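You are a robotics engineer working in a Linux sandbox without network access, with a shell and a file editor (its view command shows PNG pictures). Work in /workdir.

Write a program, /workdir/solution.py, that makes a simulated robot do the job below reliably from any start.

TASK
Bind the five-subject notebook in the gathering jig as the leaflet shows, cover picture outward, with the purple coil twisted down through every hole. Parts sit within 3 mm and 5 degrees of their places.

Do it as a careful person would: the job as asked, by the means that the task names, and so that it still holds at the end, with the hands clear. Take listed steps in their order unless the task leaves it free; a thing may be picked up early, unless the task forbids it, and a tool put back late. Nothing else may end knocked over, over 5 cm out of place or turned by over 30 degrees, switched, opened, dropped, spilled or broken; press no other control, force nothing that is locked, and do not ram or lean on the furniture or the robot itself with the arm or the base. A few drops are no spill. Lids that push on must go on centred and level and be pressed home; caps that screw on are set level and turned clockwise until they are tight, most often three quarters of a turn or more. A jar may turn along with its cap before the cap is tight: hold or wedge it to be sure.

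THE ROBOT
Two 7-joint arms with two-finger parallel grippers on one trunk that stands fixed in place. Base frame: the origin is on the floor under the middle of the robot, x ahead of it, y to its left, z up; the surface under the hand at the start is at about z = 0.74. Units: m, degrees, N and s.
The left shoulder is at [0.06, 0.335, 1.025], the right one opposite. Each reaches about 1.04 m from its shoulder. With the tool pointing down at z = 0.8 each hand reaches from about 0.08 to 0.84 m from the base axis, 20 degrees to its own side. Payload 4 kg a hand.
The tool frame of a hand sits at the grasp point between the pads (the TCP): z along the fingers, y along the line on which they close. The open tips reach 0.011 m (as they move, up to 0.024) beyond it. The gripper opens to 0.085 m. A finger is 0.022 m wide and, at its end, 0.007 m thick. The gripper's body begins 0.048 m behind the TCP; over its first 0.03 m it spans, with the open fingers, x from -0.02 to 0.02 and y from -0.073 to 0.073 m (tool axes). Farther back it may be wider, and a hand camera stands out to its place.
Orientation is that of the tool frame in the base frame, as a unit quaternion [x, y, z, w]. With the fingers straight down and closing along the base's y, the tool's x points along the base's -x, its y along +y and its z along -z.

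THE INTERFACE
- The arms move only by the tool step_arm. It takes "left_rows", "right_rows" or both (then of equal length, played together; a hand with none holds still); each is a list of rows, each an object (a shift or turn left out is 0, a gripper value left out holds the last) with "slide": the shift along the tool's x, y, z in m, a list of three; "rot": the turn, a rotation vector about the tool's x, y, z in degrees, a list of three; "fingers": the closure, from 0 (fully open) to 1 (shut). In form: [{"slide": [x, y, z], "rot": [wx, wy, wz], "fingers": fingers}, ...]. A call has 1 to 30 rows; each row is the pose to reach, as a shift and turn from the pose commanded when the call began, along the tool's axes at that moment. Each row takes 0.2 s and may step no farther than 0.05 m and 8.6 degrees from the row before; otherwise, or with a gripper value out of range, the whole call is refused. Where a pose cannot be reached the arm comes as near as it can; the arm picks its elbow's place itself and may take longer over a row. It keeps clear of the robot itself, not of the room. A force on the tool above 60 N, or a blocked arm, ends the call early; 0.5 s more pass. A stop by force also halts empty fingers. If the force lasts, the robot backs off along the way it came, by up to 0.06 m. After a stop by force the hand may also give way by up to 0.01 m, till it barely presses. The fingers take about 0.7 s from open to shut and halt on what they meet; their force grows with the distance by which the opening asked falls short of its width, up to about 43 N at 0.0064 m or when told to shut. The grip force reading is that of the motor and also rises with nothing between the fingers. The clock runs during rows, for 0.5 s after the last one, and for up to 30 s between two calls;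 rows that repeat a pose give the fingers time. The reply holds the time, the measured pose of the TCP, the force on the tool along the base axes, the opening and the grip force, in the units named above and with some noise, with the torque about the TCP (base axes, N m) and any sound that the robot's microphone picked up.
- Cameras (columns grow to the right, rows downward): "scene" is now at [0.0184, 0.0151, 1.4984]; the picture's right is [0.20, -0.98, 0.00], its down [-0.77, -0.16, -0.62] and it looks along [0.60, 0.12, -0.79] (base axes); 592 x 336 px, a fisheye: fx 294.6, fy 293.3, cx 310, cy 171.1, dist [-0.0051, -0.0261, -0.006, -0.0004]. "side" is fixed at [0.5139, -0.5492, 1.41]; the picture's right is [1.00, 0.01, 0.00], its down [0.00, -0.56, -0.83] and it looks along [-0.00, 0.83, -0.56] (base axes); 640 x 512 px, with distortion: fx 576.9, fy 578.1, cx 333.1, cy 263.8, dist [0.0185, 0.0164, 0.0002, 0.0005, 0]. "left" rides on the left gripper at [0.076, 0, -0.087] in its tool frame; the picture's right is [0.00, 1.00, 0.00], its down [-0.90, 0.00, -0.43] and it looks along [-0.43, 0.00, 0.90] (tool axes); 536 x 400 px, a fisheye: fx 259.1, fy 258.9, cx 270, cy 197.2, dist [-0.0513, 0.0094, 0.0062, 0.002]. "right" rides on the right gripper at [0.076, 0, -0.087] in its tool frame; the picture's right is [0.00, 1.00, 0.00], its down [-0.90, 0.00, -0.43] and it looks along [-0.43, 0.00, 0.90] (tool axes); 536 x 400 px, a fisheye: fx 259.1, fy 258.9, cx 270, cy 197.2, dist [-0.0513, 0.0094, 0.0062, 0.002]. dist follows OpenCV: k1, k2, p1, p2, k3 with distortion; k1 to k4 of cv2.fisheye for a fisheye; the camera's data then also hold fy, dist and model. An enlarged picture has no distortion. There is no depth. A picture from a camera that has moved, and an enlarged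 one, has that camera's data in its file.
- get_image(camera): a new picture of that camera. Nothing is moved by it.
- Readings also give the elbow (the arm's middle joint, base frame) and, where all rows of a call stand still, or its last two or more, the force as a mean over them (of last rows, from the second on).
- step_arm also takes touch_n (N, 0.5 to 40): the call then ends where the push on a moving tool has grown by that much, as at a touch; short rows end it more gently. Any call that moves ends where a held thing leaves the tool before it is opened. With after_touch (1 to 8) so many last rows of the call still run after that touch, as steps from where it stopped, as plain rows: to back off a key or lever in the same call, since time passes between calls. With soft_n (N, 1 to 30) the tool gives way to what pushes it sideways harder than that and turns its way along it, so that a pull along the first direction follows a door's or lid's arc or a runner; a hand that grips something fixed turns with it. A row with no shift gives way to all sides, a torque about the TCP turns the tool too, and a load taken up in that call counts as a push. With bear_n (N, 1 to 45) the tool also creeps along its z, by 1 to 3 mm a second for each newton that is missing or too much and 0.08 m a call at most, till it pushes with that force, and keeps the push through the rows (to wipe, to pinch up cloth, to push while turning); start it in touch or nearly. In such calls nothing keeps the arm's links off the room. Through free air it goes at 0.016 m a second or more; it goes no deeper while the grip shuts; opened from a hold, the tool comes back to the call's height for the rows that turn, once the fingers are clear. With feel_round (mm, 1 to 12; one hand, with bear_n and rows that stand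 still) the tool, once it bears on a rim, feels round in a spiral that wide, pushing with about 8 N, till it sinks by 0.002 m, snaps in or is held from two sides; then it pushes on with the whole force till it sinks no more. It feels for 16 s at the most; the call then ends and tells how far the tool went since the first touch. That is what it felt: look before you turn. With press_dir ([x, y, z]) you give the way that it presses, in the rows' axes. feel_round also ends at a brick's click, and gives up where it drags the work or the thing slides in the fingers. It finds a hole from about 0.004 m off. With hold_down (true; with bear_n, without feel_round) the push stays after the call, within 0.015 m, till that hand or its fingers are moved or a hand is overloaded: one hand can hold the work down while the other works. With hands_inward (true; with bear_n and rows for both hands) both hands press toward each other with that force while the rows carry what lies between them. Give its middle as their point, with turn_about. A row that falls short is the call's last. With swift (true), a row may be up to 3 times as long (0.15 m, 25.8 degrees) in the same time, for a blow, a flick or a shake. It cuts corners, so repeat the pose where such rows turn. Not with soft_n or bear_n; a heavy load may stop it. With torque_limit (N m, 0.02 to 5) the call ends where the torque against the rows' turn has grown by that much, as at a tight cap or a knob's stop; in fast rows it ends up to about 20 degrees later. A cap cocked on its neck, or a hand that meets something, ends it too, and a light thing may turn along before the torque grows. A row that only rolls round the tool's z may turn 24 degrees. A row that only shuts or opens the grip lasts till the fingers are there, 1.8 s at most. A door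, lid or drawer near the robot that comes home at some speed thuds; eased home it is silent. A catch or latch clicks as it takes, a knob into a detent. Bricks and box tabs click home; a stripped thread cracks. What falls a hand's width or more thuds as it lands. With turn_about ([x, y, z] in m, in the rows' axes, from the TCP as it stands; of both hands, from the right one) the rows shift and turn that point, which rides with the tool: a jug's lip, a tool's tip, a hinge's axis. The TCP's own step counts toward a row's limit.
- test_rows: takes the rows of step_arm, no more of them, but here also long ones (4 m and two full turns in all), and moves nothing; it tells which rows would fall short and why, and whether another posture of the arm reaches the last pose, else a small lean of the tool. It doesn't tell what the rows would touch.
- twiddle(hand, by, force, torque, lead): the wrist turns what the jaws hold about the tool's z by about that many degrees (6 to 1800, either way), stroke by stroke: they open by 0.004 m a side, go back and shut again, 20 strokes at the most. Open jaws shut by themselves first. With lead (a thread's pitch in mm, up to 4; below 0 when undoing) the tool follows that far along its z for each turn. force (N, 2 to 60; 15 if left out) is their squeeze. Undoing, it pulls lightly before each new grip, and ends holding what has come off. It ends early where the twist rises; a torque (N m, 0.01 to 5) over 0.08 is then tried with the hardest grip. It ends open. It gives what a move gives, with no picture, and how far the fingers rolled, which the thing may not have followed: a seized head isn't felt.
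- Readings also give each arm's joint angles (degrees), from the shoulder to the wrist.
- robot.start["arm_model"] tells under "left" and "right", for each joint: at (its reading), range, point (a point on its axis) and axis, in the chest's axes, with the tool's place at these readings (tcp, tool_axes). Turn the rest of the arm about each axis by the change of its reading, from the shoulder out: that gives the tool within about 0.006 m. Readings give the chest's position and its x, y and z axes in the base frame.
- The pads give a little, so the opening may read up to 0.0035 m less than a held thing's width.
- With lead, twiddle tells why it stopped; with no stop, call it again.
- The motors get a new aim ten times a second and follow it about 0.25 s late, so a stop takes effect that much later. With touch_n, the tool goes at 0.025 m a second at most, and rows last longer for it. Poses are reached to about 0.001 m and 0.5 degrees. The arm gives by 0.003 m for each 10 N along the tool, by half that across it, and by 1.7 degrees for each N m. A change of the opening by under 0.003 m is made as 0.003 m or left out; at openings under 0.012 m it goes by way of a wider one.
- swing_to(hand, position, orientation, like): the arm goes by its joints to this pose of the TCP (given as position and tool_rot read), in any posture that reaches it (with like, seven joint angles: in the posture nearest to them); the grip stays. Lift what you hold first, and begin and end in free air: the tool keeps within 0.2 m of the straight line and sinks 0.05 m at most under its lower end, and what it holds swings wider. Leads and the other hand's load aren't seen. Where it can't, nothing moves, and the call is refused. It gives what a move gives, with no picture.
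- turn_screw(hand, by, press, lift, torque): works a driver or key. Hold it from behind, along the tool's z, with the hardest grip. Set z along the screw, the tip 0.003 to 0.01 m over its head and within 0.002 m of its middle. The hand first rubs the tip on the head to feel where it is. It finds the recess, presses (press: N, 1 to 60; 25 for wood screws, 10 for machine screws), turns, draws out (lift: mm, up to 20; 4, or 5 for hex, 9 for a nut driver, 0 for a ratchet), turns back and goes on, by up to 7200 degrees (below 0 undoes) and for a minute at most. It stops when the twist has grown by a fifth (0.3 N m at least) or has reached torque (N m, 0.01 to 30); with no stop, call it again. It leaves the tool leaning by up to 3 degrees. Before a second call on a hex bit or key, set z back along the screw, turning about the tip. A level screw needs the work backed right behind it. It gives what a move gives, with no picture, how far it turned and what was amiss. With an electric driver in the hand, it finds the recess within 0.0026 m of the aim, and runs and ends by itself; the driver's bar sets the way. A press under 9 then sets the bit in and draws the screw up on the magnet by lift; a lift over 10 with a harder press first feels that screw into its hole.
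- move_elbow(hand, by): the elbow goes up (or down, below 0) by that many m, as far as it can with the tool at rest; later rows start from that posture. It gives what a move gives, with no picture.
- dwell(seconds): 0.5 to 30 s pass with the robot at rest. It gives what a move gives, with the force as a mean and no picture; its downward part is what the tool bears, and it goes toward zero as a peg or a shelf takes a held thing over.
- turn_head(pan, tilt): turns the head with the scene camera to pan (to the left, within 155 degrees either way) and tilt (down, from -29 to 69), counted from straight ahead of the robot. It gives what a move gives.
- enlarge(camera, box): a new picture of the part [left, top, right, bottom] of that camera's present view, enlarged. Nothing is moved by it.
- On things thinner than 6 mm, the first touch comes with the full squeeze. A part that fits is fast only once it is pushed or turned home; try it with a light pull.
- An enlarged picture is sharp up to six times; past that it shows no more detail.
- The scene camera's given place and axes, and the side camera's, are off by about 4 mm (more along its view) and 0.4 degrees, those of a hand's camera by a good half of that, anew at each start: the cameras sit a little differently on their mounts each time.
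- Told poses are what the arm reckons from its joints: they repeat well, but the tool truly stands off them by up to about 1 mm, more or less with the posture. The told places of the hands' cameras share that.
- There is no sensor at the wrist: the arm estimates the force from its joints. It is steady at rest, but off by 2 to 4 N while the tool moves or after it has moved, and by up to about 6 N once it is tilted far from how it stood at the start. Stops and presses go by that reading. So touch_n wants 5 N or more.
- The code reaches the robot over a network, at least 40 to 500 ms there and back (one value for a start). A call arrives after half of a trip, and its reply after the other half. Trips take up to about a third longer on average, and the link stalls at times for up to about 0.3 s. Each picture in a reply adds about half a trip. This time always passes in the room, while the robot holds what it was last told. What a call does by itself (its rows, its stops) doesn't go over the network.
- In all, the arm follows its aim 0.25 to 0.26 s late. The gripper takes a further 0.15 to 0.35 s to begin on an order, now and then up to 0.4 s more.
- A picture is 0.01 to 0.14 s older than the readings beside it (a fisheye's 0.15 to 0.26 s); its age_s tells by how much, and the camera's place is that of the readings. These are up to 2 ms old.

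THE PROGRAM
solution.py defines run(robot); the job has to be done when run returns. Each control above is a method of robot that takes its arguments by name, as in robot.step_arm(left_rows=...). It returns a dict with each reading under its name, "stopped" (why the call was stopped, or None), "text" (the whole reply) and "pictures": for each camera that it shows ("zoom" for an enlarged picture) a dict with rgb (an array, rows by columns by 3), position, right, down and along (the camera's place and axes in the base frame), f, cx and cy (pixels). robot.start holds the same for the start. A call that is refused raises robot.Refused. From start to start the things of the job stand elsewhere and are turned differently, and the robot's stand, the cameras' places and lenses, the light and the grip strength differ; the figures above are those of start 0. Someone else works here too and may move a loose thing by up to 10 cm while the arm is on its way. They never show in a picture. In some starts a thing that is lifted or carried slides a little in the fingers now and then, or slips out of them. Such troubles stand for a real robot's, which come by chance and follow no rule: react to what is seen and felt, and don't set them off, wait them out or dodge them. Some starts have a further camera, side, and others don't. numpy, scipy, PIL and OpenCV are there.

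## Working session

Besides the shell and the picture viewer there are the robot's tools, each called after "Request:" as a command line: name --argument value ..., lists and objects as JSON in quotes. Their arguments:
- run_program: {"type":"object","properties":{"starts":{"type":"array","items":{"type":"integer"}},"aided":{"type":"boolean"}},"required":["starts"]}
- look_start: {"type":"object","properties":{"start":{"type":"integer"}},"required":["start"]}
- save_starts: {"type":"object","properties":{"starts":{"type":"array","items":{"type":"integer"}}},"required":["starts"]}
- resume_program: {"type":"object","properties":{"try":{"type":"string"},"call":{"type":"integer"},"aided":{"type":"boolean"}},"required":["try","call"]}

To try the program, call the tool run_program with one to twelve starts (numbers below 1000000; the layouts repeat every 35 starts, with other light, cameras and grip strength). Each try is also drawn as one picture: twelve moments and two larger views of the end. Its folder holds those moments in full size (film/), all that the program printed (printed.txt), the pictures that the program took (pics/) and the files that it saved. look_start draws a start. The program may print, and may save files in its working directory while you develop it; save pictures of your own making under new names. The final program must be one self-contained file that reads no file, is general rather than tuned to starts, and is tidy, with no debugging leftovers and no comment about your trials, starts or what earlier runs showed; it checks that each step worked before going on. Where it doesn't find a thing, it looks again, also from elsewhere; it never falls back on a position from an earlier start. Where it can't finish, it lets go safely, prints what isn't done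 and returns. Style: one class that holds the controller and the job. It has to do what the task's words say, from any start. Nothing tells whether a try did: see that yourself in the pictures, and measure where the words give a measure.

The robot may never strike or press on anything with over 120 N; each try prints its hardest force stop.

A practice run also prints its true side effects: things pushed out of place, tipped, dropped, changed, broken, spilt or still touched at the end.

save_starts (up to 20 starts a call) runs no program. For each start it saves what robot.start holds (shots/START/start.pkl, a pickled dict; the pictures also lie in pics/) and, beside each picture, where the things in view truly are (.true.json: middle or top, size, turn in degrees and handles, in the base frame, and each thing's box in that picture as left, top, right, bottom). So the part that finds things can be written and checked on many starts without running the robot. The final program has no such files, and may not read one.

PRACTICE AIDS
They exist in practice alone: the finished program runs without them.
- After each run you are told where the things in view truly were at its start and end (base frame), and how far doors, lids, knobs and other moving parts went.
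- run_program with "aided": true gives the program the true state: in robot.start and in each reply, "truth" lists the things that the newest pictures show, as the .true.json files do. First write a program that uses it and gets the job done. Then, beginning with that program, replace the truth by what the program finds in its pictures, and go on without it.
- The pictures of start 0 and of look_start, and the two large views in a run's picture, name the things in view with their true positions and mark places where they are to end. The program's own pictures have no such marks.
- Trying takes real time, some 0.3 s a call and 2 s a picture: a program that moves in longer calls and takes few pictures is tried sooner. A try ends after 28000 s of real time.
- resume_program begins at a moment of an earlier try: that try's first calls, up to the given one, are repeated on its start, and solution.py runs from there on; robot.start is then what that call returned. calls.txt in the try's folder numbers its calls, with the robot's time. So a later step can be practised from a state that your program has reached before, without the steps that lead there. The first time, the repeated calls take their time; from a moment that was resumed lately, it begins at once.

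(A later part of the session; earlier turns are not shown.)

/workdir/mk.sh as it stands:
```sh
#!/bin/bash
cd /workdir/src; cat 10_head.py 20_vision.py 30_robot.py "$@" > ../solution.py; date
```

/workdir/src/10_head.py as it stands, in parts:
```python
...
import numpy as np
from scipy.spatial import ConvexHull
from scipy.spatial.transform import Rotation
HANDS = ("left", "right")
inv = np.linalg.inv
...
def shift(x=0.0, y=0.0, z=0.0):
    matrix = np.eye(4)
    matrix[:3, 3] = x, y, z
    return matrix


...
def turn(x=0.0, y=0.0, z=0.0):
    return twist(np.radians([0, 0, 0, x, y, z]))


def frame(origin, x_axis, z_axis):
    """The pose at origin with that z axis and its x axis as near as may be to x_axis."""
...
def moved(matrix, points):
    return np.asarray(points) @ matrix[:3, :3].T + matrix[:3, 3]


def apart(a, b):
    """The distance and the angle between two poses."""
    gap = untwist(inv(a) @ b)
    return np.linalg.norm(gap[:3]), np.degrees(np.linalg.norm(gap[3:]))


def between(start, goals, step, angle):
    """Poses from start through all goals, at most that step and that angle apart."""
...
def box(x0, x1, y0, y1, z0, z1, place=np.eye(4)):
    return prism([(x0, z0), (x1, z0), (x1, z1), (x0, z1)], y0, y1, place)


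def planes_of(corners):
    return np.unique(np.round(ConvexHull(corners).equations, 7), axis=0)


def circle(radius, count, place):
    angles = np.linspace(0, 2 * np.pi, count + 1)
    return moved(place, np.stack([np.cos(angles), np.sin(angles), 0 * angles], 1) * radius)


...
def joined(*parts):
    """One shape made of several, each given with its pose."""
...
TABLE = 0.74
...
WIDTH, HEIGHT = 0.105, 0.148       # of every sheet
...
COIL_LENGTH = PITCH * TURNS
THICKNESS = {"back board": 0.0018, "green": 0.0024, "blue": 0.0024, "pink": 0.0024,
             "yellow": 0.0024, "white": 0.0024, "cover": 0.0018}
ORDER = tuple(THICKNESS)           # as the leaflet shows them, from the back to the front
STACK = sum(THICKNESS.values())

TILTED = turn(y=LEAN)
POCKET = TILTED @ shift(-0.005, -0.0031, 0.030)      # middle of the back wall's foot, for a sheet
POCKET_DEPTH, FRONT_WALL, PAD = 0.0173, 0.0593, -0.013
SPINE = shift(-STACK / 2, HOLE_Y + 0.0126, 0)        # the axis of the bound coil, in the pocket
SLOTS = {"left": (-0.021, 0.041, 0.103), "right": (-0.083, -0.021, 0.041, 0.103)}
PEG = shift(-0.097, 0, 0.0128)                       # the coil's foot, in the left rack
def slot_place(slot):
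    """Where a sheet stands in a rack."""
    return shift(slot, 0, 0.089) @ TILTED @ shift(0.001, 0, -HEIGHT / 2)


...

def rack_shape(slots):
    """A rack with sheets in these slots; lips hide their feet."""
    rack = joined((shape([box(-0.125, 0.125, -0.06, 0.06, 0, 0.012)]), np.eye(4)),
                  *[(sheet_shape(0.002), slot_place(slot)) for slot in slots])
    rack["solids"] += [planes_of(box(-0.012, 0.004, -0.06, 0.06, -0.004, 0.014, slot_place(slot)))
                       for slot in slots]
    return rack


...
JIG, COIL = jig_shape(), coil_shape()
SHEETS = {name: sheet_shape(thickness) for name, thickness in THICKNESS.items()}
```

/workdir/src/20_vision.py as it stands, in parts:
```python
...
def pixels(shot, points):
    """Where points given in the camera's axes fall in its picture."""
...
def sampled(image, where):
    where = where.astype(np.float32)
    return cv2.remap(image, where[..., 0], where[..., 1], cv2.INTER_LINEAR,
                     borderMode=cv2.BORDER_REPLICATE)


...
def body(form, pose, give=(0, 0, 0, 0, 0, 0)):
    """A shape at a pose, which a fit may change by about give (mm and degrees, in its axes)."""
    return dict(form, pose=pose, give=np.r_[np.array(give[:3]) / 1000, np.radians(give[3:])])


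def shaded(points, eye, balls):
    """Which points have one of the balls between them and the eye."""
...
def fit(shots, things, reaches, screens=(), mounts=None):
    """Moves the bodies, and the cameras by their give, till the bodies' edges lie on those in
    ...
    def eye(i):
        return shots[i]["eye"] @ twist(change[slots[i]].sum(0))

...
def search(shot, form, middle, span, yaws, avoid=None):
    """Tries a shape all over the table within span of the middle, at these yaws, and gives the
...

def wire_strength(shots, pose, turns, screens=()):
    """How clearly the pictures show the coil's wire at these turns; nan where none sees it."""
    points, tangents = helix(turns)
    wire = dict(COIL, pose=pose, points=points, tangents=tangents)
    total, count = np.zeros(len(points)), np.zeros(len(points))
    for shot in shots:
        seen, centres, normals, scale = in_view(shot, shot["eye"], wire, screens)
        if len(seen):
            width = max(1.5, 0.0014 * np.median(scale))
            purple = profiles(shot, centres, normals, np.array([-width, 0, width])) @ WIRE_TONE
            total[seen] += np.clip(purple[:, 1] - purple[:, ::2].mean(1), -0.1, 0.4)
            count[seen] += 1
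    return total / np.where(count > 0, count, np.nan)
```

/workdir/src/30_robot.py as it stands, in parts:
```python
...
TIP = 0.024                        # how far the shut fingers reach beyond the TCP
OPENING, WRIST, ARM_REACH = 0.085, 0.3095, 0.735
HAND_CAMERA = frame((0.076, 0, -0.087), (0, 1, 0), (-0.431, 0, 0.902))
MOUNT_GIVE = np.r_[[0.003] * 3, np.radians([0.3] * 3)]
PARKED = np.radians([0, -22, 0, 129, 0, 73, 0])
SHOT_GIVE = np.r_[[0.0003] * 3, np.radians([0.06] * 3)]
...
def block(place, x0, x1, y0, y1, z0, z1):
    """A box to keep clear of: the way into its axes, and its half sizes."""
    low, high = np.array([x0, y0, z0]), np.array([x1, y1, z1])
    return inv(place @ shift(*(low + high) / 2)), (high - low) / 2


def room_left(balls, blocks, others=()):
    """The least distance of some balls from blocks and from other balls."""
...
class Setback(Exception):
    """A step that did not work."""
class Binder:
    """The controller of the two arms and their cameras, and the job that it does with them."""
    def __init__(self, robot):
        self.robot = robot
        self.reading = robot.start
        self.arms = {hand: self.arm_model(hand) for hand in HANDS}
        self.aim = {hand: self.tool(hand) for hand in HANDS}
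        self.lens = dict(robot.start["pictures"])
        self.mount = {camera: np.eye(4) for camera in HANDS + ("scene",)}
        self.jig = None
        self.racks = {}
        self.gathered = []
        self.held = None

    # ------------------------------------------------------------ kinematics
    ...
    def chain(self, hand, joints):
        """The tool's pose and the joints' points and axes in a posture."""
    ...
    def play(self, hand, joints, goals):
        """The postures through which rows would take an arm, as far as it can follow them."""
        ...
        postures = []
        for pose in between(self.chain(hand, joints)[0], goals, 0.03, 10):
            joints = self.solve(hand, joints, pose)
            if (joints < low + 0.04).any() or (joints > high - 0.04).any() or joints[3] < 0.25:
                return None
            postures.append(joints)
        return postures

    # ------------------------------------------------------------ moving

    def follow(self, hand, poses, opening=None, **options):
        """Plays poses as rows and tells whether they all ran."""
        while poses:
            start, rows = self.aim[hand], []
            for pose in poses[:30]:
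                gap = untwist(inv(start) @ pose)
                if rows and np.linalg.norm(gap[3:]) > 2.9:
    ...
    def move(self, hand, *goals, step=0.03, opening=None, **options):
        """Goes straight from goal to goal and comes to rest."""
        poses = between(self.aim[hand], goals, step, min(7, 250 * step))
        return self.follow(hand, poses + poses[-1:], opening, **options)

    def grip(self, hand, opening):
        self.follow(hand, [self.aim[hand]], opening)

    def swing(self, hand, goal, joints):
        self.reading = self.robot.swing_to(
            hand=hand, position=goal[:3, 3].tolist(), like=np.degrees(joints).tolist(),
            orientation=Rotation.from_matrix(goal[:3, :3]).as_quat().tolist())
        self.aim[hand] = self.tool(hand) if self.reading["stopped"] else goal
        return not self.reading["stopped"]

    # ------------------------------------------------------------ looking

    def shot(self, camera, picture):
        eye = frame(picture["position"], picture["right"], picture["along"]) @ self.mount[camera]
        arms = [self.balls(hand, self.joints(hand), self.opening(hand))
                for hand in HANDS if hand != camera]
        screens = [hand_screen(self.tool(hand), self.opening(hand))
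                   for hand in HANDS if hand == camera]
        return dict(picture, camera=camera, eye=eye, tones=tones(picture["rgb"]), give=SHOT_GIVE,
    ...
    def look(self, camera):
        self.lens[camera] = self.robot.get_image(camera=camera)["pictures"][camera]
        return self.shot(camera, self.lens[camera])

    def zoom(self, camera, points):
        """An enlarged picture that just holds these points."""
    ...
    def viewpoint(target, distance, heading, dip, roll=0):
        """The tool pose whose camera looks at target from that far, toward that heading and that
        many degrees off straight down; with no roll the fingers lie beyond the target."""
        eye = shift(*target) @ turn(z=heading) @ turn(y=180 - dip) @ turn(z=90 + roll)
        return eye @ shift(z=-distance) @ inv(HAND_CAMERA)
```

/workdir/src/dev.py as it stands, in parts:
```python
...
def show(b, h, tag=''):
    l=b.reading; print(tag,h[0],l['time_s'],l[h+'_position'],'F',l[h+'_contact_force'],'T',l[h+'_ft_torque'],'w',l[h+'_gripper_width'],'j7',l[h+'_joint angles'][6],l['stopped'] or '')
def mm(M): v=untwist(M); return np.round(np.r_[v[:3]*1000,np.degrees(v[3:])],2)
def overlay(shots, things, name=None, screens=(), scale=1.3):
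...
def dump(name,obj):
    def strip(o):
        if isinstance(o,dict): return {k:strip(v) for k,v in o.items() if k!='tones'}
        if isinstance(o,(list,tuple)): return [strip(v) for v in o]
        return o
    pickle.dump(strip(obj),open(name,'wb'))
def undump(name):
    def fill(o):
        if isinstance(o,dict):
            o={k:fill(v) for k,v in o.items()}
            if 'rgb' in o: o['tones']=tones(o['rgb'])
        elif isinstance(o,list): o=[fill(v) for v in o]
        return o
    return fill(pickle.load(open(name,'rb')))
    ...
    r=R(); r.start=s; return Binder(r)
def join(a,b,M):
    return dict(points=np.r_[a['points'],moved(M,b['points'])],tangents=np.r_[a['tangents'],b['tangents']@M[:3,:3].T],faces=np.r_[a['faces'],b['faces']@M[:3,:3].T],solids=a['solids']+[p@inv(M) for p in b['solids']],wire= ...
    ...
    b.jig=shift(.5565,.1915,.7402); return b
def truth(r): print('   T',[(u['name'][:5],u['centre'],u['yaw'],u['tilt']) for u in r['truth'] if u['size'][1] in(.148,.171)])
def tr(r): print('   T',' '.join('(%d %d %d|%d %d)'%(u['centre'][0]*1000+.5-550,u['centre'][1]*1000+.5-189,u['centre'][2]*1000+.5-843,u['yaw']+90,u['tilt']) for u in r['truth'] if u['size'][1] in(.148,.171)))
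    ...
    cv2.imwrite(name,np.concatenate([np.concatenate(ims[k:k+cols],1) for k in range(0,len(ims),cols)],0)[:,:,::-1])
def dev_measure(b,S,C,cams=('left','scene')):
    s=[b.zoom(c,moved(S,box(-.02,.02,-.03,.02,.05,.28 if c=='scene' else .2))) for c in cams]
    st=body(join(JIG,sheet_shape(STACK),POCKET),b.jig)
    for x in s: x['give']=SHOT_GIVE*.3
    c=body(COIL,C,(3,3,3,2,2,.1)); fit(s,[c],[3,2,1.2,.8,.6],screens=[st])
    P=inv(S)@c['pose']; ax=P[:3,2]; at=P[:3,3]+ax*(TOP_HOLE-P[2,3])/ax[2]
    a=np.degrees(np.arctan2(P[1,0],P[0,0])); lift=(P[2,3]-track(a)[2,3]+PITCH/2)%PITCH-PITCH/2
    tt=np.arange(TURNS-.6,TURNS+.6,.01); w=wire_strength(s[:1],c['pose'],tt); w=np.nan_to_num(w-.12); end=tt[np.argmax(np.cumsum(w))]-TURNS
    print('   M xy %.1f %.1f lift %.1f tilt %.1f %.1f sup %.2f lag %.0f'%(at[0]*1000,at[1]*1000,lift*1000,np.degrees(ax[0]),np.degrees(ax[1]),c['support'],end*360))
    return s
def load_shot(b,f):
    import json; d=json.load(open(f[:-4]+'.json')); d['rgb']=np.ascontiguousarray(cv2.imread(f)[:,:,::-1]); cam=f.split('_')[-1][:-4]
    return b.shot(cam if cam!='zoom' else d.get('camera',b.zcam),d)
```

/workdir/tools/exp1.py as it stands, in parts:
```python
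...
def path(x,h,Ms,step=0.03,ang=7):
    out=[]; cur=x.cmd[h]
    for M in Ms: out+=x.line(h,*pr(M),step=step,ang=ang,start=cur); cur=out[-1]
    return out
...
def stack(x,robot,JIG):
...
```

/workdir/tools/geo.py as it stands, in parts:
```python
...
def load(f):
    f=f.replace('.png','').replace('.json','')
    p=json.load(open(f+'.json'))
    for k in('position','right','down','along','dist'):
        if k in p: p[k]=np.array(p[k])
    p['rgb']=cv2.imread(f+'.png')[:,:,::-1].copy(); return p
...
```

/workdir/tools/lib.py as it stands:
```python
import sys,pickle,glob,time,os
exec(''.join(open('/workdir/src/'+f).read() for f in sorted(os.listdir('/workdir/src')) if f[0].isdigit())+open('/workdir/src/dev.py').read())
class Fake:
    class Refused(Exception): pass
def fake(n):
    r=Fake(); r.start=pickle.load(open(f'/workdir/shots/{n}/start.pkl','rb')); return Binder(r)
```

View /workdir/v/a.png

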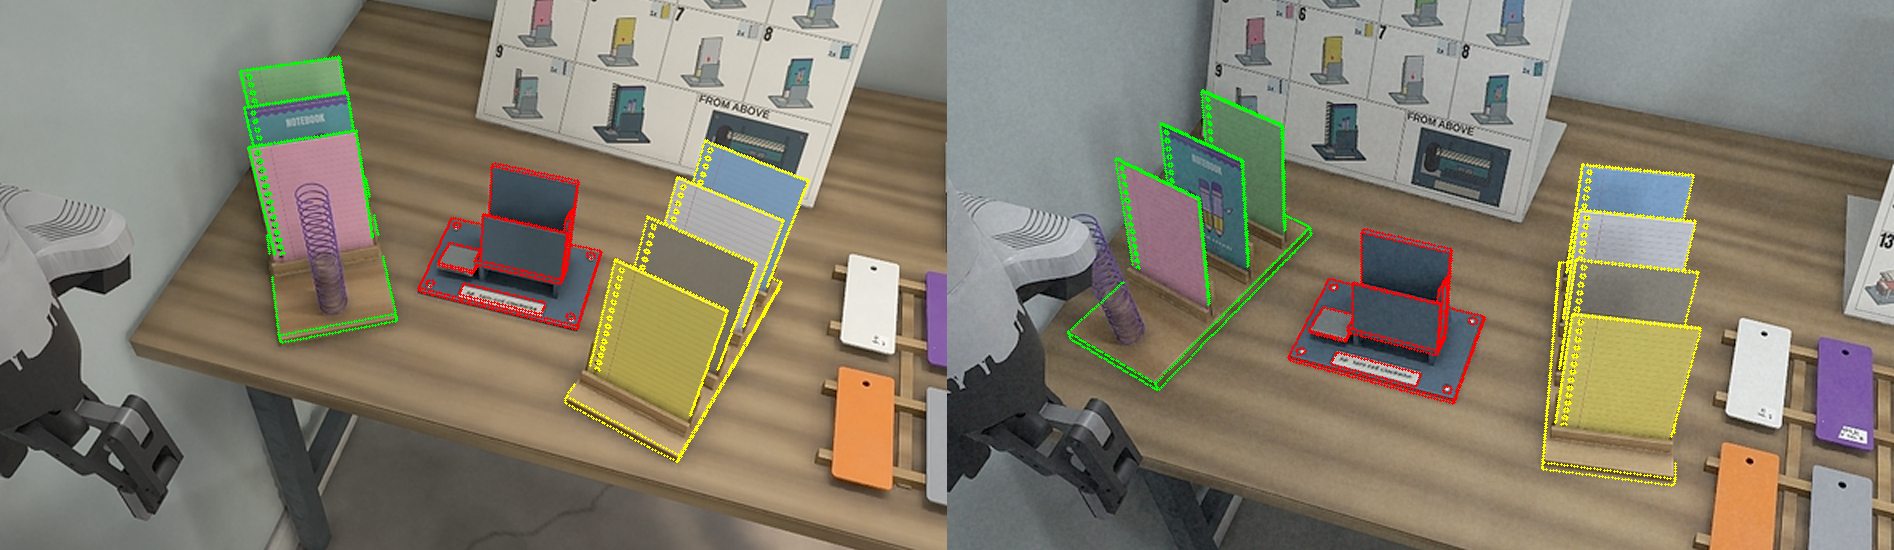

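```bash
cd /workdir; python3 - <<'EOF'
p='src/10_head.py'; s=open(p).read()
s=s.replace('''STACK = sum(THICKNESS.values())
''','''STACK = sum(THICKNESS.values())
COLOURS = {"back board": (-0.12, 0.12, 0.13), "green": (-0.17, 0.01, -0.51),     # as tones, less
           "blue": (0.16, -0.5, 0.14), "pink": (0.02, 0.2, 0.65),                # their mean
           "yellow": (0.06, 0.77, -0.45), "white": (0.36, -0.05, 0.2),
           "cover": (-0.32, -0.55, -0.16)}
''')
s=s.replace('''from scipy.spatial import ConvexHull''','''from scipy.optimize import linear_sum_assignment
from scipy.spatial import ConvexHull''')
open(p,'w').write(s)
p='src/20_vision.py'; s=open(p).read()
s=s.replace('''def wire_strength(''','''def colour_of(shot, pose):
    """The tones of the upper part of a sheet's face, or None where an arm hides it."""
    face = moved(pose, [(0, y, z) for y in np.linspace(-0.04, 0.03, 8)
                        for z in np.linspace(0.108, 0.138, 6)])
    face = face[~shaded(face, shot["eye"][:3, 3], shot["arms"])]
    if len(face) < 8:
        return None
    return np.median(sampled(shot["tones"], pixels(shot, moved(inv(shot["eye"]), face[None]))), (0, 1))


def wire_strength(''')
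open(p,'w').write(s)
p='src/30_robot.py'; s=open(p).read()
s=s.replace("129, 0, 73, 0])","129, 0, 73, -90])")
s=s.replace('''        self.jig = None
        self.racks = {}
        self.gathered = []
        self.held = None
''','''        self.jig = None            # as the arm that is named sees it
        self.jigs = {}
        self.racks = {}
        self.waiting = {}          # the rack and the slot of each sheet that is still to take
        self.colours = {}
        self.gathered = []
        self.coil = None           # its pose while it stands on the peg
''')
a=s.index("    # ------------------------------------------------------------ moving")
s=s[:a]+'''    # ------------------------------------------------------------ keeping clear

    def obstacles(self):
        jig, pocket = self.jig, self.jig @ POCKET
        found = {"table": [block(np.eye(4), -1, 2, -2, 2, 0, TABLE)],
                 "wall": [block(jig, -2, 2, 0.345, 1, -1, 2)],
                 "leaflet": [block(jig @ shift(0.18) @ turn(y=22), 0, 0.3, -0.45, 0.35, 0, 0.3)],
                 "jig": [block(jig, -0.055, 0.055, -0.087, 0.087, 0, 0.025),
                         block(pocket, -0.024, 0, -0.057, 0.031, 0, FRONT_WALL),
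                         block(pocket, 0, 0.006, -0.057, 0.031, 0, 0.104)],
                 "stack": [block(pocket, -STACK, 0, -WIDTH / 2, WIDTH / 2, 0, HEIGHT)],
                 "racks": [block(rack, -0.125, 0.125, -0.06, 0.06, 0, 0.06)
                           for rack in self.racks.values()]}
        for name, (side, slot) in self.waiting.items():
            found[name] = [block(self.racks[side] @ slot_place(slot),
                                 -0.003, 0, -WIDTH / 2, WIDTH / 2, 0, HEIGHT)]
        if self.coil is not None:
            found["coil"] = [block(self.coil, -0.016, 0.016, -0.016, 0.016, 0, COIL_LENGTH + 0.002)]
        return found

    def room(self, hand, postures, opening, skip=()):
        """How near an arm comes to things and to the other arm in these postures. Things named
        in skip are what the fingers work on; only the rest of the arm must keep off them."""
        other = HANDS[hand == "left"]
        others = self.balls(other, self.joints(other), self.opening(other))
        far, near = [], []
        for name, blocks in self.obstacles().items():
            (near if name in skip else far).extend(blocks)
        least = np.inf
        for joints in postures:
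            balls = self.balls(hand, joints, opening)
            least = min(least, room_left(balls, far, others), room_left(balls[6:], near))
        return least

    def plan(self, hand, goals, opening, skip=(), margin=0.008):
        """A posture from which an arm can go through these poses with room to spare, or None."""
        wrists = [moved(goal, (0, 0, -WRIST)) - self.arms[hand]["points"][1] for goal in goals]
        if np.linalg.norm(wrists, axis=1).max() > ARM_REACH - 0.01:
            return None
        for joints in self.postures(hand, goals[0]):
            postures = self.play(hand, joints, goals)
            if postures and self.room(hand, postures, opening, skip) > margin:
                return joints
        return None

'''+s[a:]
a=s.index("    # ------------------------------------------------------------ looking")
s=s[:a]+'''    def travel(self, hand, joints):
        """Swings an arm to a posture, raising it on the way where things stand between."""
        start, opening = self.joints(hand), self.opening(hand)
        middle, up = (start + joints) / 2, np.radians([0, -15, 0, 0, 0, 0, 0])
        routes = [[], [middle + up], [start + up, joints + up], [np.r_[PARKED[:6], middle[6]]],
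                  [start + up, np.r_[PARKED[:6], middle[6]], joints + up]]
        wanted = min(0.025, 0.7 * self.room(hand, [start, joints], opening))
        for route in routes:
            stops = [start] + route + [joints]
            way = np.concatenate([np.linspace(a, b, 20) for a, b in zip(stops, stops[1:])])
            if self.room(hand, way, opening) >= wanted:
                if not all(self.swing(hand, stop) for stop in stops[1:]):
                    raise Setback("the %s arm was stopped on its way" % hand)
                return
        raise Setback("the %s arm has no free way" % hand)

    def park(self, hand):
        if np.abs(self.joints(hand) - PARKED).max() > 0.2:
            self.travel(hand, PARKED)

'''+s[a:]
s=s.replace('''    def swing(self, hand, goal, joints):
''','''    def swing(self, hand, joints):
        goal = self.chain(hand, joints)[0]
''')
open(p,'w').write(s)
EOF
cat > src/40_survey.py <<'EOF'

    # ------------------------------------------------------------ finding things

    def survey(self):
        """Finds the jig, the racks and the sheets, and tunes the cameras on the jig."""
        for hand in HANDS:
            if not self.swing(hand, PARKED):
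                raise Setback("the %s arm was stopped on its way" % hand)
        for pan, tilt in ((17, 50), (5, 45), (30, 55)):
            self.reading = self.robot.turn_head(pan=pan, tilt=tilt)
            self.look("scene")
            shot = self.zoom("scene", box(0.4, 0.8, -0.15, 0.52, TABLE, 0.9))
            score, pose = search(shot, JIG, (0.6, 0.19), 0.18, (-4, 0, 4))
            if score > 0.45:
                break
        else:
            raise Setback("the jig was not found")
        jig = body(JIG, pose, (6, 6, 0, 0, 0, 2))
        fit([shot], [jig], (5, 3, 2, 1.2))
        self.jig = jig["pose"]
        for side, y in zip(HANDS, (0.2, -0.21)):
            self.search_rack(side, SLOTS[side], moved(self.jig, (0, y, 0)))
        self.name_sheets()
        for hand in HANDS:
            self.tune(hand)
        self.jig = self.jigs["left"]
        shot = dict(self.zoom("scene", moved(self.jig, JIG["points"])), give=SHOT_GIVE / 10)
        rough = body(JIG, jig["pose"], (4, 4, 0, 0, 0, 1))
        fit([shot], [rough], (3, 2, 1.2))
        shot["eye"] = self.jig @ inv(rough["pose"]) @ shot["eye"]
        told = frame(shot["position"], shot["right"], shot["along"])
        fit([dict(shot, give=np.r_[[0.004] * 3, [0.004] * 3])], [body(JIG, self.jig)], (2, 1.2, 0.8))
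        self.mount["scene"] = inv(told) @ shot["eye"]

    def tune(self, hand):
        """Looks at the jig from four sides to learn where it is and how the hand's camera sits."""
        middle = moved(self.jig, (0, 0, 0.06))
        views = [self.viewpoint(middle, 0.33, heading, 30, roll)
                 for heading in (0, 45, -45, 90, -90) for roll in (0, 60, -60, 120, -120, 180)]
        used, shots = [], []
        while views and len(shots) < 4:
            views.sort(key=lambda view: -sum(1 / (1 + apart(view, old)[1]) + 0.5 / (
                1 + 300 * apart(view, old)[0]) for old in used), reverse=True)
            view = views.pop(0)
            joints = self.plan(hand, [view], OPENING, margin=0.035)
            if joints is not None:
                self.travel(hand, joints)
                self.grip(hand, OPENING)
                used.append(view)
                shots.append(self.zoom(hand, moved(self.jig, JIG["points"])))
        self.park(hand)
        jig = body(JIG, self.jig, (8, 8, 1, 0.1, 0.1, 2))
        screens = [self.rack_body(side) for side in HANDS]
        fit(shots, [jig], (12, 8, 5, 3), screens)
        jig = body(JIG, jig["pose"], (4, 4, 1, 0.1, 0.1, 1))
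        mounts = fit(shots, [jig], (3, 2, 2, 1.2, 1.2, 0.8, 0.6), screens, {hand: MOUNT_GIVE})
        print('tune',hand,len(shots),mm(jig['pose']),mm(mounts[hand]),round(jig['support'],2)); self.log.append(dict(tune=shots,jig=jig['pose'])) #dev
        if len(shots) < 3 or jig["support"] < 0.35:
            raise Setback("the %s camera did not see the jig well" % hand)
        self.mount[hand], self.jigs[hand] = mounts[hand], jig["pose"]

    def rack_body(self, side, give=(0, 0, 0, 0, 0, 0), without=None):
        slots = [slot for name, (rack, slot) in self.waiting.items()
                 if rack == side and name != without]
        return body(rack_shape(slots), self.racks[side], give)

    def place_rack(self, side, pose):
        """Notes where a rack stands; the coil goes with the left one."""
        if side == "left" and self.coil is not None:
            self.coil = pose @ inv(self.racks[side]) @ self.coil
        self.racks[side] = pose

    def search_rack(self, side, slots, middle):
        """Looks for a rack with sheets in these slots all round a place."""
        form = rack_shape(slots)
        for span in (0.13, 0.2):
            shot = self.zoom("scene", middle + box(-0.25, 0.25, -0.25, 0.25, 0, 0.1))
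            score, pose = search(shot, form, middle, span, range(-54, 55, 3), self.jig[:3, 3])
            print('search',side,round(score,2),mm(pose)) #dev
            if score > 0.45:
                rack = body(form, pose, (6, 6, 0, 0, 0, 3))
                fit([shot], [rack], (5, 3, 2, 1.2), [body(JIG, self.jig)])
                return self.place_rack(side, rack["pose"])
            for hand in HANDS:
                self.park(hand)
        raise Setback("the %s rack was not found" % side)

    def name_sheets(self):
        """Tells the sheets apart by their colours."""
        shot = self.zoom("scene", np.concatenate([moved(rack, box(-0.1, 0.1, -0.05, 0.05, 0, 0.17))
                                                  for rack in self.racks.values()]))
        places = [(side, slot) for side in HANDS for slot in SLOTS[side]]
        colours = [colour_of(shot, self.racks[side] @ slot_place(slot)) for side, slot in places]
        if any(colour is None for colour in colours):
            raise Setback("an arm hides a sheet")
        gaps = np.array([COLOURS[name] for name in ORDER])[:, None] - (colours - np.mean(colours, 0))
        for row, column in zip(*linear_sum_assignment(np.linalg.norm(gaps, axis=2))):
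            if np.linalg.norm(gaps[row, column]) > 0.35:
                raise Setback("the %s sheet was not found" % ORDER[row])
            self.waiting[ORDER[row]], self.colours[ORDER[row]] = places[column], colours[column]
        self.coil = self.racks["left"] @ PEG

    def looks_like(self, name, shot, pose):
        """Whether the scene camera sees that sheet's colour there, as far as it can tell."""
        colour = colour_of(shot, pose)
        return colour is None or np.linalg.norm((colour - self.colours[name]) * (0.3, 1, 1)) < 0.25

    def find_sheet(self, name, hand=None):
        """The pose of a sheet in its rack, from the scene camera and that of a hand near it."""
        side, slot = self.waiting[name]
        for _ in range(3):
            around = moved(self.racks[side], box(-0.13, 0.13, -0.07, 0.07, 0, 0.17))
            shots = [dict(self.zoom("scene", around), give=SHOT_GIVE * (5, 5, 5, 1, 1, 1))]
            if hand:
                shots.append(self.look(hand))
            rack = self.rack_body(side, (6, 6, 0, 0, 0, 3))
            fit(shots, [rack], (8, 5, 3, 2, 1.2), [body(JIG, self.jig)])
            sheet = body(SHEETS[name], rack["pose"] @ slot_place(slot), (0.5, 3, 0.3, 0.2, 1, 1))
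            rest = dict(self.rack_body(side, without=name), pose=rack["pose"])
            rest["solids"].append(lip(slot))
            fit(shots, [sheet], (3, 2, 1.2, 0.8), [rest, body(JIG, self.jig)])
            print(' find',name,hand,'rack',mm(inv(self.racks[side])@rack['pose'])[[0,1,5]],'%.2f'%rack['support'],'sheet',mm(inv(rack["pose"] @ slot_place(slot))@sheet['pose']),'%.2f'%sheet['support'],self.looks_like(name, shots[0], sheet["pose"])); self.note(shots,[rest,sheet]) #dev
            if (rack["support"] > 0.4 and sheet["support"] > 0.35
                    and self.looks_like(name, shots[0], sheet["pose"])):
                self.place_rack(side, rack["pose"])
                return sheet["pose"]
            slots = [other for rack, other in self.waiting.values() if rack == side]
            self.search_rack(side, slots, self.racks[side][:3, 3])
        raise Setback("the %s sheet is not in its rack" % name)
EOF
cat > src/50_gather.py <<'EOF'

    # ------------------------------------------------------------ gathering the sheets

    @staticmethod
    def way_out(place, tilts):
        """The poses of a sheet from where it is gripped to high above its rack. It is tilted
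        forward about its foot, which spares the arm some reach."""
        first, last = tilts
        return [place @ shift(x, 0, z) @ turn(y=-tilt) for x, z, tilt in (
            (0, 0, first), (0, 0.018, first), (-0.002, 0.06, first + last / 4), (-0.02, 0.185, last))]

    def way_in(self, hand, tilts, lean):
        """The poses of a sheet from high above the pocket, down the face of the stack and over to
        the fence. It is let go where the rear finger still clears the stack."""
        face = -sum(THICKNESS[name] for name in self.gathered) - 0.0007
        lowest = 0.015 + 0.011 * abs(np.sin(np.radians(lean)))
        return [self.jigs[hand] @ POCKET @ shift(x, y, z) @ turn(y=-tilt) for x, y, z, tilt in (
            (-0.04, 0.003, 0.175, tilts[1]), (face - 0.004, 0.003, 0.085, tilts[1] / 4),
            (face, 0.002, 0.066, 2), (face, 0.002, 0.04, 0.5), (face, 0.002, lowest, 0),
            (face, -0.0005, lowest, 0), (face - 0.01, 0, lowest + 0.04, 5))]

    def plan_sheet(self, name, place):
        """Chooses the hand, the lean of its grip and the tilts with which a sheet is carried."""
        options = itertools.product(HANDS, (0, 15, -15, 30, -30, 45, -45, 60, -60), (1, -1),
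                                    ((3, 15), (6, 30), (6, 45)))
        for hand, lean, camera_side, tilts in sorted(options, key=lambda option: (
                abs(option[1]) + option[3][1] / 2 + 12 * (option[0] != self.waiting[name][0]))):
            if lean * camera_side > 20:
                continue
            grasp = (shift(-THICKNESS[name] / 2, 0, HEIGHT - 0.012) @ turn(x=-lean)
                     @ frame((0, 0, TIP), (0, camera_side, 0), (0, 0, -1)))
            above = [place @ shift(-0.02, 0, 0.1) @ turn(y=-tilts[0] - tilts[1] / 2),
                     place @ shift(z=0.03) @ turn(y=-tilts[0])]
            poses = above + self.way_out(place, tilts) + self.way_in(hand, tilts, lean)
            joints = self.plan(hand, [pose @ grasp for pose in poses], 0.04, (name, "stack"))
            if joints is not None:
                print('plan',name,hand,lean,camera_side,tilts,np.degrees(joints).round()) #dev
                return hand, joints, grasp, tilts, lean
        raise Setback("the %s sheet is out of reach" % name)

    def take_sheet(self, name):
        """Grips a sheet by its top edge and lifts it out. Returns the plan, or None where the sheet
        has to be tried again."""
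        place = self.find_sheet(name)
        for hand in HANDS:
            self.park(hand) if hand != self.waiting[name][0] else None
        hand, joints, grasp, tilts, lean = self.plan_sheet(name, place)
        self.park(HANDS[hand == "left"])
        self.travel(hand, joints)
        self.grip(hand, 0.04)
        above = self.aim[hand]
        for height in (0.03, None):
            earlier, place = place, self.find_sheet(name, hand)
            if apart(earlier, place)[0] > 0.008 or apart(earlier, place)[1] > 5:
                self.move(hand, above)
                return None
            if height:
                self.move(hand, place @ shift(z=height) @ turn(y=-tilts[0]) @ grasp)
        poses = [pose @ grasp for pose in self.way_out(place, tilts)]
        if self.move(hand, poses[0], step=0.005, touch_n=8):
            self.grip(hand, 0)
            show(self,hand,'shut') #dev
            if 0.001 < self.opening(hand) < 0.004:
                lifted = (between(poses[0], poses[1:2], 0.006, 7) + between(poses[1], poses[2:3], 0.015, 7)
                          + between(poses[2], poses[3:] + [self.way_in(hand, tilts, lean)[0] @ grasp], 0.03, 7))
                if self.follow(hand, lifted) and self.opening(hand) > 0.001:
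                    return hand, grasp, tilts, lean
                show(self,hand,'LOST'); print(self.reading['text'][:300]); tr(self.robot.get_image(camera='scene')) #dev
        show(self,hand,'missed') #dev
        self.grip(hand, 0.04)
        self.move(hand, shift(z=max(0, 0.98 - self.aim[hand][2, 3])) @ self.aim[hand])
        return None

    def see_held(self, name, hand, grasp):
        """Measures how a sheet hangs in the fingers, and gives the tool's pose in its axes."""
        form = joined((SHEETS[name], inv(grasp)))
        sheet = body(form, self.tool(hand), (3, 0.3, 3, 1, 4, 1))
        shot = self.zoom("scene", moved(sheet["pose"], form["points"]))
        fit([shot], [sheet], (12, 8, 5, 3, 2, 1.2, 0.8), [body(JIG, self.jig)])
        print(' held',mm(inv(self.tool(hand))@sheet['pose']),'%.2f'%sheet['support']); self.note([shot],[sheet]) #dev
        if sheet["support"] < 0.35:
            return grasp
        return grasp @ inv(sheet["pose"]) @ self.tool(hand)

    def put_sheet(self, name, hand, grasp, tilts, lean):
        """Lets a sheet down into the pocket, in front of the others."""
        poses = self.way_in(hand, tilts, lean)
        self.move(hand, poses[1] @ grasp)
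        grasp = self.see_held(name, hand, grasp)
        self.move(hand, poses[1] @ grasp, poses[2] @ grasp, step=0.01)
        ok=self.move(hand, *[pose @ grasp for pose in poses[3:6]], step=0.005, touch_n=8)
        show(self,hand,'in %s'%ok) #dev
        self.grip(hand, 0.016)
        self.move(hand, poses[6] @ grasp, poses[0] @ shift(z=-0.07) @ grasp)
        del self.waiting[name]
        self.gathered.append(name)
        sheet = self.see_stack()

    def see_stack(self):
        """Measures the front sheet of the stack with the scene camera."""
        name = self.gathered[-1]
        place = self.jig @ POCKET @ shift(-sum(THICKNESS[other] for other in self.gathered[:-1]))
        sheet = body(SHEETS[name], place, (1, 5, 1, 1, 2, 1))
        shot = self.zoom("scene", moved(place, box(0, 0, -0.06, 0.07, 0, 0.17)))
        fit([shot], [sheet], (8, 5, 3, 2, 1.2, 0.8), [body(JIG, self.jig)])
        print(' stack',mm(inv(place)@sheet['pose']),'%.2f'%sheet['support'],self.looks_like(name,shot,sheet['pose'])); self.note([shot],[sheet]); self.truth() #dev
        return sheet

    def gather(self):
        for name in ORDER:
            for _ in range(4):
                plan = self.take_sheet(name)
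                if plan:
                    break
            else:
                raise Setback("the %s sheet could not be taken" % name)
            self.put_sheet(name, *plan)

    def square_stack(self):
        """Pushes the sheets over to the fence with the shut fingertips, which lines up the holes."""
        self.park("right")
        for height, lean, side in itertools.product((0.055, 0.07), (40, 30, 55), (1, -1)):
            tool = turn(x=-lean) @ frame((0, 0.007, TIP), (side, 0, 0), (0, 0, -1))
            poses = [self.jigs["left"] @ POCKET @ shift(-STACK / 2, WIDTH / 2 + gap, height + up) @ tool
                     for gap, up in ((0.04, 0.11), (0.025, 0), (0.002, 0), (-0.0025, 0))]
            joints = self.plan("left", poses, 0, ("stack", "jig"), 0.005)
            if joints is not None:
                break
        else:
            raise Setback("there is no room to square the stack")
        print('tamp',height,lean,side) #dev
        self.travel("left", joints)
        self.grip("left", 0)
        self.move("left", poses[1], step=0.02)
        self.move("left", poses[2], step=0.003)
        show(self,'left','pre'); self.truth() #dev
        self.move("left", poses[3], step=0.0005, touch_n=6)
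        show(self,'left','tamp'); print(mm(inv(poses[3])@self.tool('left'))) #dev
        self.move("left", poses[1], poses[0], step=0.02)
        self.see_stack()
EOF
python3 - <<'EOF'
p='/workdir/src/10_head.py'; s=open(p).read()
s=s.replace('''def rack_shape(slots):
    """A rack with sheets in these slots; lips hide their feet."""''','''def lip(slot):
    """The solid that hides the foot of a sheet in a rack."""
    return planes_of(box(-0.012, 0.004, -0.06, 0.06, -0.004, 0.014, slot_place(slot)))


def rack_shape(slots):
    """A rack with sheets in these slots."""''')
s=s.replace('''    rack["solids"] += [planes_of(box(-0.012, 0.004, -0.06, 0.06, -0.004, 0.014, slot_place(slot)))
                       for slot in slots]
''','''    rack["solids"] += [lip(slot) for slot in slots]
''')
open(p,'w').write(s)
p='/workdir/src/40_survey.py'; s=open(p).read()
s=s.replace('''            views.sort(key=lambda view: -sum(1 / (1 + apart(view, old)[1]) + 0.5 / (
                1 + 300 * apart(view, old)[0]) for old in used), reverse=True)
''','''            views.sort(key=lambda view: sum(1 / (1 + apart(view, old)[1])
                                            + 1 / (1 + 400 * apart(view, old)[0]) for old in used))
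''')
s=s.replace('''        shot["eye"] = self.jig @ inv(rough["pose"]) @ shot["eye"]
        told = frame(shot["position"], shot["right"], shot["along"])
        fit([dict(shot, give=np.r_[[0.004] * 3, [0.004] * 3])], [body(JIG, self.jig)], (2, 1.2, 0.8))
        self.mount["scene"] = inv(told) @ shot["eye"]
''','''        told = shot["eye"]
        shot.update(eye=shift(*(self.jig - rough["pose"])[:3, 3]) @ told, give=np.full(6, 0.004))
        fit([shot], [body(JIG, self.jig)], (2, 1.2, 0.8, 0.6))
        self.mount["scene"] = inv(told) @ shot["eye"]
        print('scene',mm(self.mount['scene'])) #dev
''')
open(p,'w').write(s)
p='/workdir/src/50_gather.py'; s=open(p).read()
s=s.replace('''        for hand in HANDS:
            self.park(hand) if hand != self.waiting[name][0] else None
''','''        self.park(HANDS[self.waiting[name][0] == "left"])
''')
open(p,'w').write(s)
p='/workdir/src/dev.py'; s=open(p).read()
a=s.index('def join(a,b,M)'); b=s.index('def truth(r)'); s=s[:a]+s[b:]
a=s.index('def dev_measure'); b=s.index('def load_shot'); s=s[:a]+s[b:]
s+='''
Binder.log=[]; Binder.count=0
def _note(self,shots,things,screens=()):
    self.count+=1; cv2.imwrite('n%03d.jpg'%self.count,overlay(shots,things,screens=screens,scale=1)); print('   [n%03d t%.0f]'%(self.count,self.reading['time_s']))
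def _truth(self):
    T=self.robot.get_image(camera='scene').get('truth')
    if not T: return
    J=shift(round((self.jig[0,3]-.008)/.05)*.05+.008,round((self.jig[1,3]+.008)/.05)*.05-.008,.74)@POCKET; out=[]
    for u in T:
        if u['size'][1] in(.148,.171):
            p=moved(inv(J),u['centre'])*1000-(0,0,74)
            if abs(p[1])<100 or u['tilt'] not in (80,92): out.append('%s(%.1f %.1f %.1f|%d %d)'%(u['name'][0],*p,u['yaw']+90,u['tilt']))
    print('   T',' '.join(out))
Binder.note=_note; Binder.truth=_truth
STATE='aim lens mount jig jigs racks waiting colours gathered coil'.split()
def save_state(b,name='state.pkl'): dump(name,{k:v for k,v in b.__dict__.items() if k not in('robot','reading')})
def load_state(robot,f):
    b=Binder.__new__(Binder); b.__dict__.update(undump(f)); b.robot=robot; b.reading=robot.start; return b
'''
open(p,'w').write(s)
EOF
cat > tools/h4.py <<'EOF'
exec(open('/workdir/tools/lib.py').read())
import json
def truths(n):
    T={t['name']:t for f in glob.glob(f'/workdir/shots/{n%35}/pics/*.true.json') for t in json.load(open(f))['things']}
    return {s:shift(*T[k]['centre'][:2],.74)@turn(z=T[k]['yaw']+90)@shift(-o) for s,k,o in(('left','front cover',.041),('right','back board',-.021))}
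JJ=np.load('/workdir/tools/jigs.npy')
def layout(n):
    b=fake(n); b.reading=dict(b.reading)
    for h in HANDS: b.reading[h+'_joint angles']=np.degrees(PARKED); b.aim[h]=b.chain(h,PARKED)[0]
    b.jig=shift(round((JJ[n][0]-.008)/.05)*.05+.008,round((JJ[n][1]+.008)/.05)*.05-.008,.74); b.jigs={h:b.jig for h in HANDS}; b.racks=truths(n); b.coil=b.racks['left']@PEG
    b.waiting=dict(zip(['pink','cover','green','yellow','back board','white','blue'],[(s,x) for s in HANDS for x in SLOTS[s]]))
    def swing(h,q): b.reading[h+'_joint angles']=np.degrees(q); b.aim[h]=b.chain(h,q)[0]; b.swings+=1; return True
    b.swing=swing; b.swings=0
    return b
if __name__=='__main__':
  import io,contextlib
  for n in range(20):
    b=layout(n); t=time.time(); s=''
    for name in ORDER:
        side,slot=b.waiting[name]
        try:
            with contextlib.redirect_stdout(io.StringIO()): h,q,g,ti,le=b.plan_sheet(name,b.racks[side]@slot_place(slot))
            b.swings=0; b.travel(h,q); s+=' %s%d/%d:%d'%(h[0],le,ti[1],b.swings); b.swing(h,PARKED)
        except Setback as e: s+=' '+str(e)
        del b.waiting[name]; b.gathered.append(name)
    for height, lean, side in itertools.product((0.055, 0.07), (40, 30, 55), (1, -1)):
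            tool = turn(x=-lean) @ frame((0, 0.007, TIP), (side, 0, 0), (0, 0, -1))
            poses = [b.jigs["left"] @ POCKET @ shift(-STACK / 2, WIDTH / 2 + gap, height + up) @ tool for gap, up in ((0.04, 0.11), (0.025, 0), (0.002, 0), (-0.0025, 0))]
            if b.plan("left", poses, 0, ("stack", "jig"), 0.005) is not None: s+=' tamp %s'%((height,lean,side),); break
    print(n,s,'%.1fs'%(time.time()-t))
EOF
python3 tools/h4.py
```

```text
0  l0/15:1 l0/30:1 r-30/15:1 l0/15:1 l0/15:1 l0/30:1 l0/15:1 0.9s
1  l15/15:1 the green sheet is out of reach the blue sheet is out of reach the pink sheet is out of reach l15/15:1 l30/30:1 the cover sheet is out of reach 7.4s
2  l45/30:1 the green sheet is out of reach r-45/15:1 r-45/30:1 l15/30:1 r-45/15:1 r-60/15:1 4.9s
3  l0/30:1 l0/15:1 r-45/15:1 l0/15:1 l0/15:1 l15/30:1 l0/15:1 0.9s
4  l30/15:1 l0/30:1 r-45/30:1 l0/15:1 l15/15:1 r-30/15:1 l0/15:1 0.9s
5  l0/15:1 l-15/30:1 l15/15:1 l0/15:1 l0/15:1 l0/15:1 l0/15:1 0.9s
6  l0/15:1 l0/15:1 r-30/30:1 l0/15:1 l0/15:1 l15/15:1 l0/15:1 0.9s
7  l0/15:1 l0/15:1 l0/30:1 l0/15:1 l0/15:1 l0/15:1 l0/15:1 0.9s
8  l0/15:1 the green sheet is out of reach l15/30:1 l0/15:1 l0/15:1 l0/30:1 l0/15:1 1.5s
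9  l0/15:1 l0/15:1 l15/30:1 l0/15:1 l0/15:1 l0/30:1 l0/15:1 0.9s
10  l0/15:1 the green sheet is out of reach r-30/15:1 l0/15:1 l0/15:1 l15/15:1 l0/15:1 0.9s
11  l15/15:1 the green sheet is out of reach l15/30:1 r-60/15:1 l15/15:1 l15/15:1 the cover sheet is out of reach 2.4s
12  l30/15:1 the green sheet is out of reach r-45/15:1 r-45/30:1 l15/15:1 r-45/15:1 the cover sheet is out of reach 3.3s
13  l0/15:1 l0/15:1 l0/30:1 l0/15:1 l0/15:1 l0/15:1 l0/15:1 0.9s
14  l0/15:1 l0/15:1 r-30/15:1 l0/15:1 l0/15:1 r-30/15:1 l0/15:1 1.2s
15  l0/15:1 l0/15:1 l15/15:1 l0/15:1 l0/15:1 l0/30:1 l0/15:1 0.9s
16  l0/15:1 l0/30:1 l15/15:1 l0/15:1 l0/15:1 l0/15:1 l0/15:1 0.9s
17  l15/15:1 the green sheet is out of reach the blue sheet is out of reach r-60/15:1 l15/15:1 l15/30:1 the cover sheet is out of reach 4.2s
18  l30/15:1 the green sheet is out of reach l45/30:1 the pink sheet is out of reach l15/15:1 l30/30:1 the cover sheet is out of reach 3.9s
19  l15/15:1 the green sheet is out of reach l30/30:1 l0/15:1 l0/30:1 l30/15:1 l0/15:1 0.8s
```

```bash
cd /workdir; cat > tools/h5.py <<'EOF'
import sys; sys.path.insert(0,'/workdir/tools'); __name__='x'; exec(open('/workdir/tools/h4.py').read())
for n in (1,2,8,10,11,12,17,18,19):
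    b=layout(n)
    for name in ORDER:
        side,slot=b.waiting[name]; place=b.racks[side]@slot_place(slot); res=[]
        if name in('green','blue','pink','cover'):
          for hand,lean,off,tilts in itertools.product(HANDS,range(-60,61,5),(-.035,0,.035),((6,30),(6,45),(10,45))):
            grasp=shift(-.001,off,HEIGHT-.012)@turn(x=-lean)@frame((0,0,TIP),(0,-1 if lean>0 else 1,0),(0,0,-1))
            above=[place@shift(-0.02,0,0.1)@turn(y=-tilts[0]-tilts[1]/2),place@shift(z=0.03)@turn(y=-tilts[0])]
            W=np.array([moved(p@grasp,(0,0,-WRIST)) for p in above+b.way_out(place,tilts)+b.way_in(hand,tilts,lean)])
            d=np.linalg.norm(W-b.arms[hand]['points'][1],axis=1); wall=b.jig[1,3]+.355-.05-W[:,1].max()
            if wall>.012: res.append((d.max().round(3),int(d.argmax()),hand[0],lean,off,tilts,wall.round(3)))
          res.sort(); r0=[r for r in res if r[4]==0 and r[5][0]==6][0]
          if r0[0]>.715: print(n,name,*r0,' | ',*res[0])
        del b.waiting[name]; b.gathered.append(name)
EOF
python3 tools/h5.py
```

```text
1 green 0.74 8 l 0 0 (6, 30) 0.03  |  0.734 8 l 0 0.035 (10, 45) 0.017
1 pink 0.719 8 l 15 0 (6, 30) 0.02  |  0.708 8 l 25 -0.035 (10, 45) 0.02
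1 cover 0.719 8 l 10 0 (6, 30) 0.013  |  0.716 8 l 15 -0.035 (6, 30) 0.018
2 green 0.737 8 l 10 0 (6, 30) 0.02  |  0.717 1 r -60 -0.035 (10, 45) 0.398
8 green 0.735 1 l 15 0 (6, 30) 0.021  |  0.702 1 l 20 -0.035 (10, 45) 0.033
10 green 0.731 8 l -15 0 (6, 30) 0.185  |  0.702 1 r -60 -0.035 (10, 45) 0.416
11 green 0.733 1 r -60 0 (6, 30) 0.376  |  0.692 1 r -60 -0.035 (10, 45) 0.383
12 green 0.742 1 r -60 0 (6, 30) 0.38  |  0.703 1 r -60 -0.035 (10, 45) 0.396
17 green 0.735 8 l 5 0 (6, 30) 0.036  |  0.729 1 l 15 -0.035 (6, 30) 0.015
17 cover 0.725 8 l 5 0 (6, 30) 0.026  |  0.687 1 r -60 -0.035 (10, 45) 0.371
18 green 0.746 8 l 5 0 (6, 30) 0.013  |  0.745 8 l 10 -0.035 (6, 30) 0.019
18 pink 0.733 1 r -60 0 (6, 30) 0.348  |  0.699 1 r -60 -0.035 (10, 45) 0.386
18 cover 0.736 8 l 5 0 (6, 30) 0.022  |  0.735 8 l 0 0.035 (6, 30) 0.017
19 green 0.755 1 l 5 0 (6, 30) 0.033  |  0.722 1 l 15 -0.035 (10, 45) 0.014
```

```bash
cd /workdir; cat > src/y2.py <<'EOF'
def run(robot):
    b=Binder(robot); b.swing('left',PARKED); b.swing('right',PARKED)
    R=shift(.504,-.036,.74)@turn(z=1); out=[]
    for sl in(-.083,.041):
        M=frame(moved(R,(sl-.013,-.20,.07)),(1,0,0),(0,1,-.28))@inv(HAND_CAMERA)
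        qs=b.postures('right',M); print(M[:3,3],len(qs))
        b.swing('right',qs[0]); out.append(b.zoom('right',moved(R,box(sl-.04,sl+.02,-.06,-.06,0,.06))))
    dump('d.pkl',out)
    ims=[]
    for s in out:
        im=cv2.resize(s['rgb'][:,:,::-1],None,fx=1.6,fy=1.6,interpolation=cv2.INTER_CUBIC); im=(255*(im/255.)**.6).astype(np.uint8); ims.append(im)
    cv2.imwrite('o.png',np.concatenate(ims,1)); print(out[0]['f'])
EOF
./mk.sh dev.py y2.py; python3 - <<'EOF'
exec(open('/workdir/tools/lib.py').read()); b=fake(7)
R=shift(.504,-.036,.74)@turn(z=1)
for sl in(-.083,.041):
    M=frame(moved(R,(sl-.013,-.20,.07)),(1,0,0),(0,1,-.28))@inv(HAND_CAMERA); print(M[:3,3],M[:3,2],np.degrees(b.postures('right',M)).round()[:1], (b.balls('right',b.postures('right',M)[0],.085)@[0,0,1,-1]).min())
EOF
```

```text
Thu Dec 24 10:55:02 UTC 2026
[ 0.4115 -0.1389  0.7501] [0.     0.9851 0.1719] [[-67. 127. -66.  96.  16.  54. 117.]] 0.6418178608701929
[ 0.5355 -0.1367  0.7501] [0.     0.9851 0.1719] [[-50. 129. -86.  73.  19.  64. 110.]] 0.6418059215576675
```

```bash
cd /workdir; cat > src/y2.py <<'EOF'
def run(robot):
    b=Binder(robot); b.swing('right',PARKED); b.mount['side']=np.eye(4)
    R=shift(.504,-.036,.74)@turn(z=1); out=[]; ims=[]
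    for sl in(-.083,-.021):
        s=b.zoom('side',moved(R,box(sl-.035,sl+.025,-.06,-.06,0,.06))); out.append(s)
        im=cv2.resize(s['rgb'][:,:,::-1],None,fx=1.3,fy=1.3,interpolation=cv2.INTER_CUBIC); im=(255*(im/255.)**.6).astype(np.uint8)
        for x in np.arange(-.03,.021,.01):
            for z in np.arange(.012,.063,.01):
                u,v=pixels(s,moved(inv(s['eye'])@R,(sl-.013+x,-.06,z)))*1.3; cv2.circle(im,(int(u),int(v)),2,(0,0,255),-1)
        ims.append(im)
    cv2.imwrite('o.png',np.concatenate([i[:800] for i in ims],1)); print(s['f'],s['position'])
EOF
./mk.sh dev.py y2.py
```

```text
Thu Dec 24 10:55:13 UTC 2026
```

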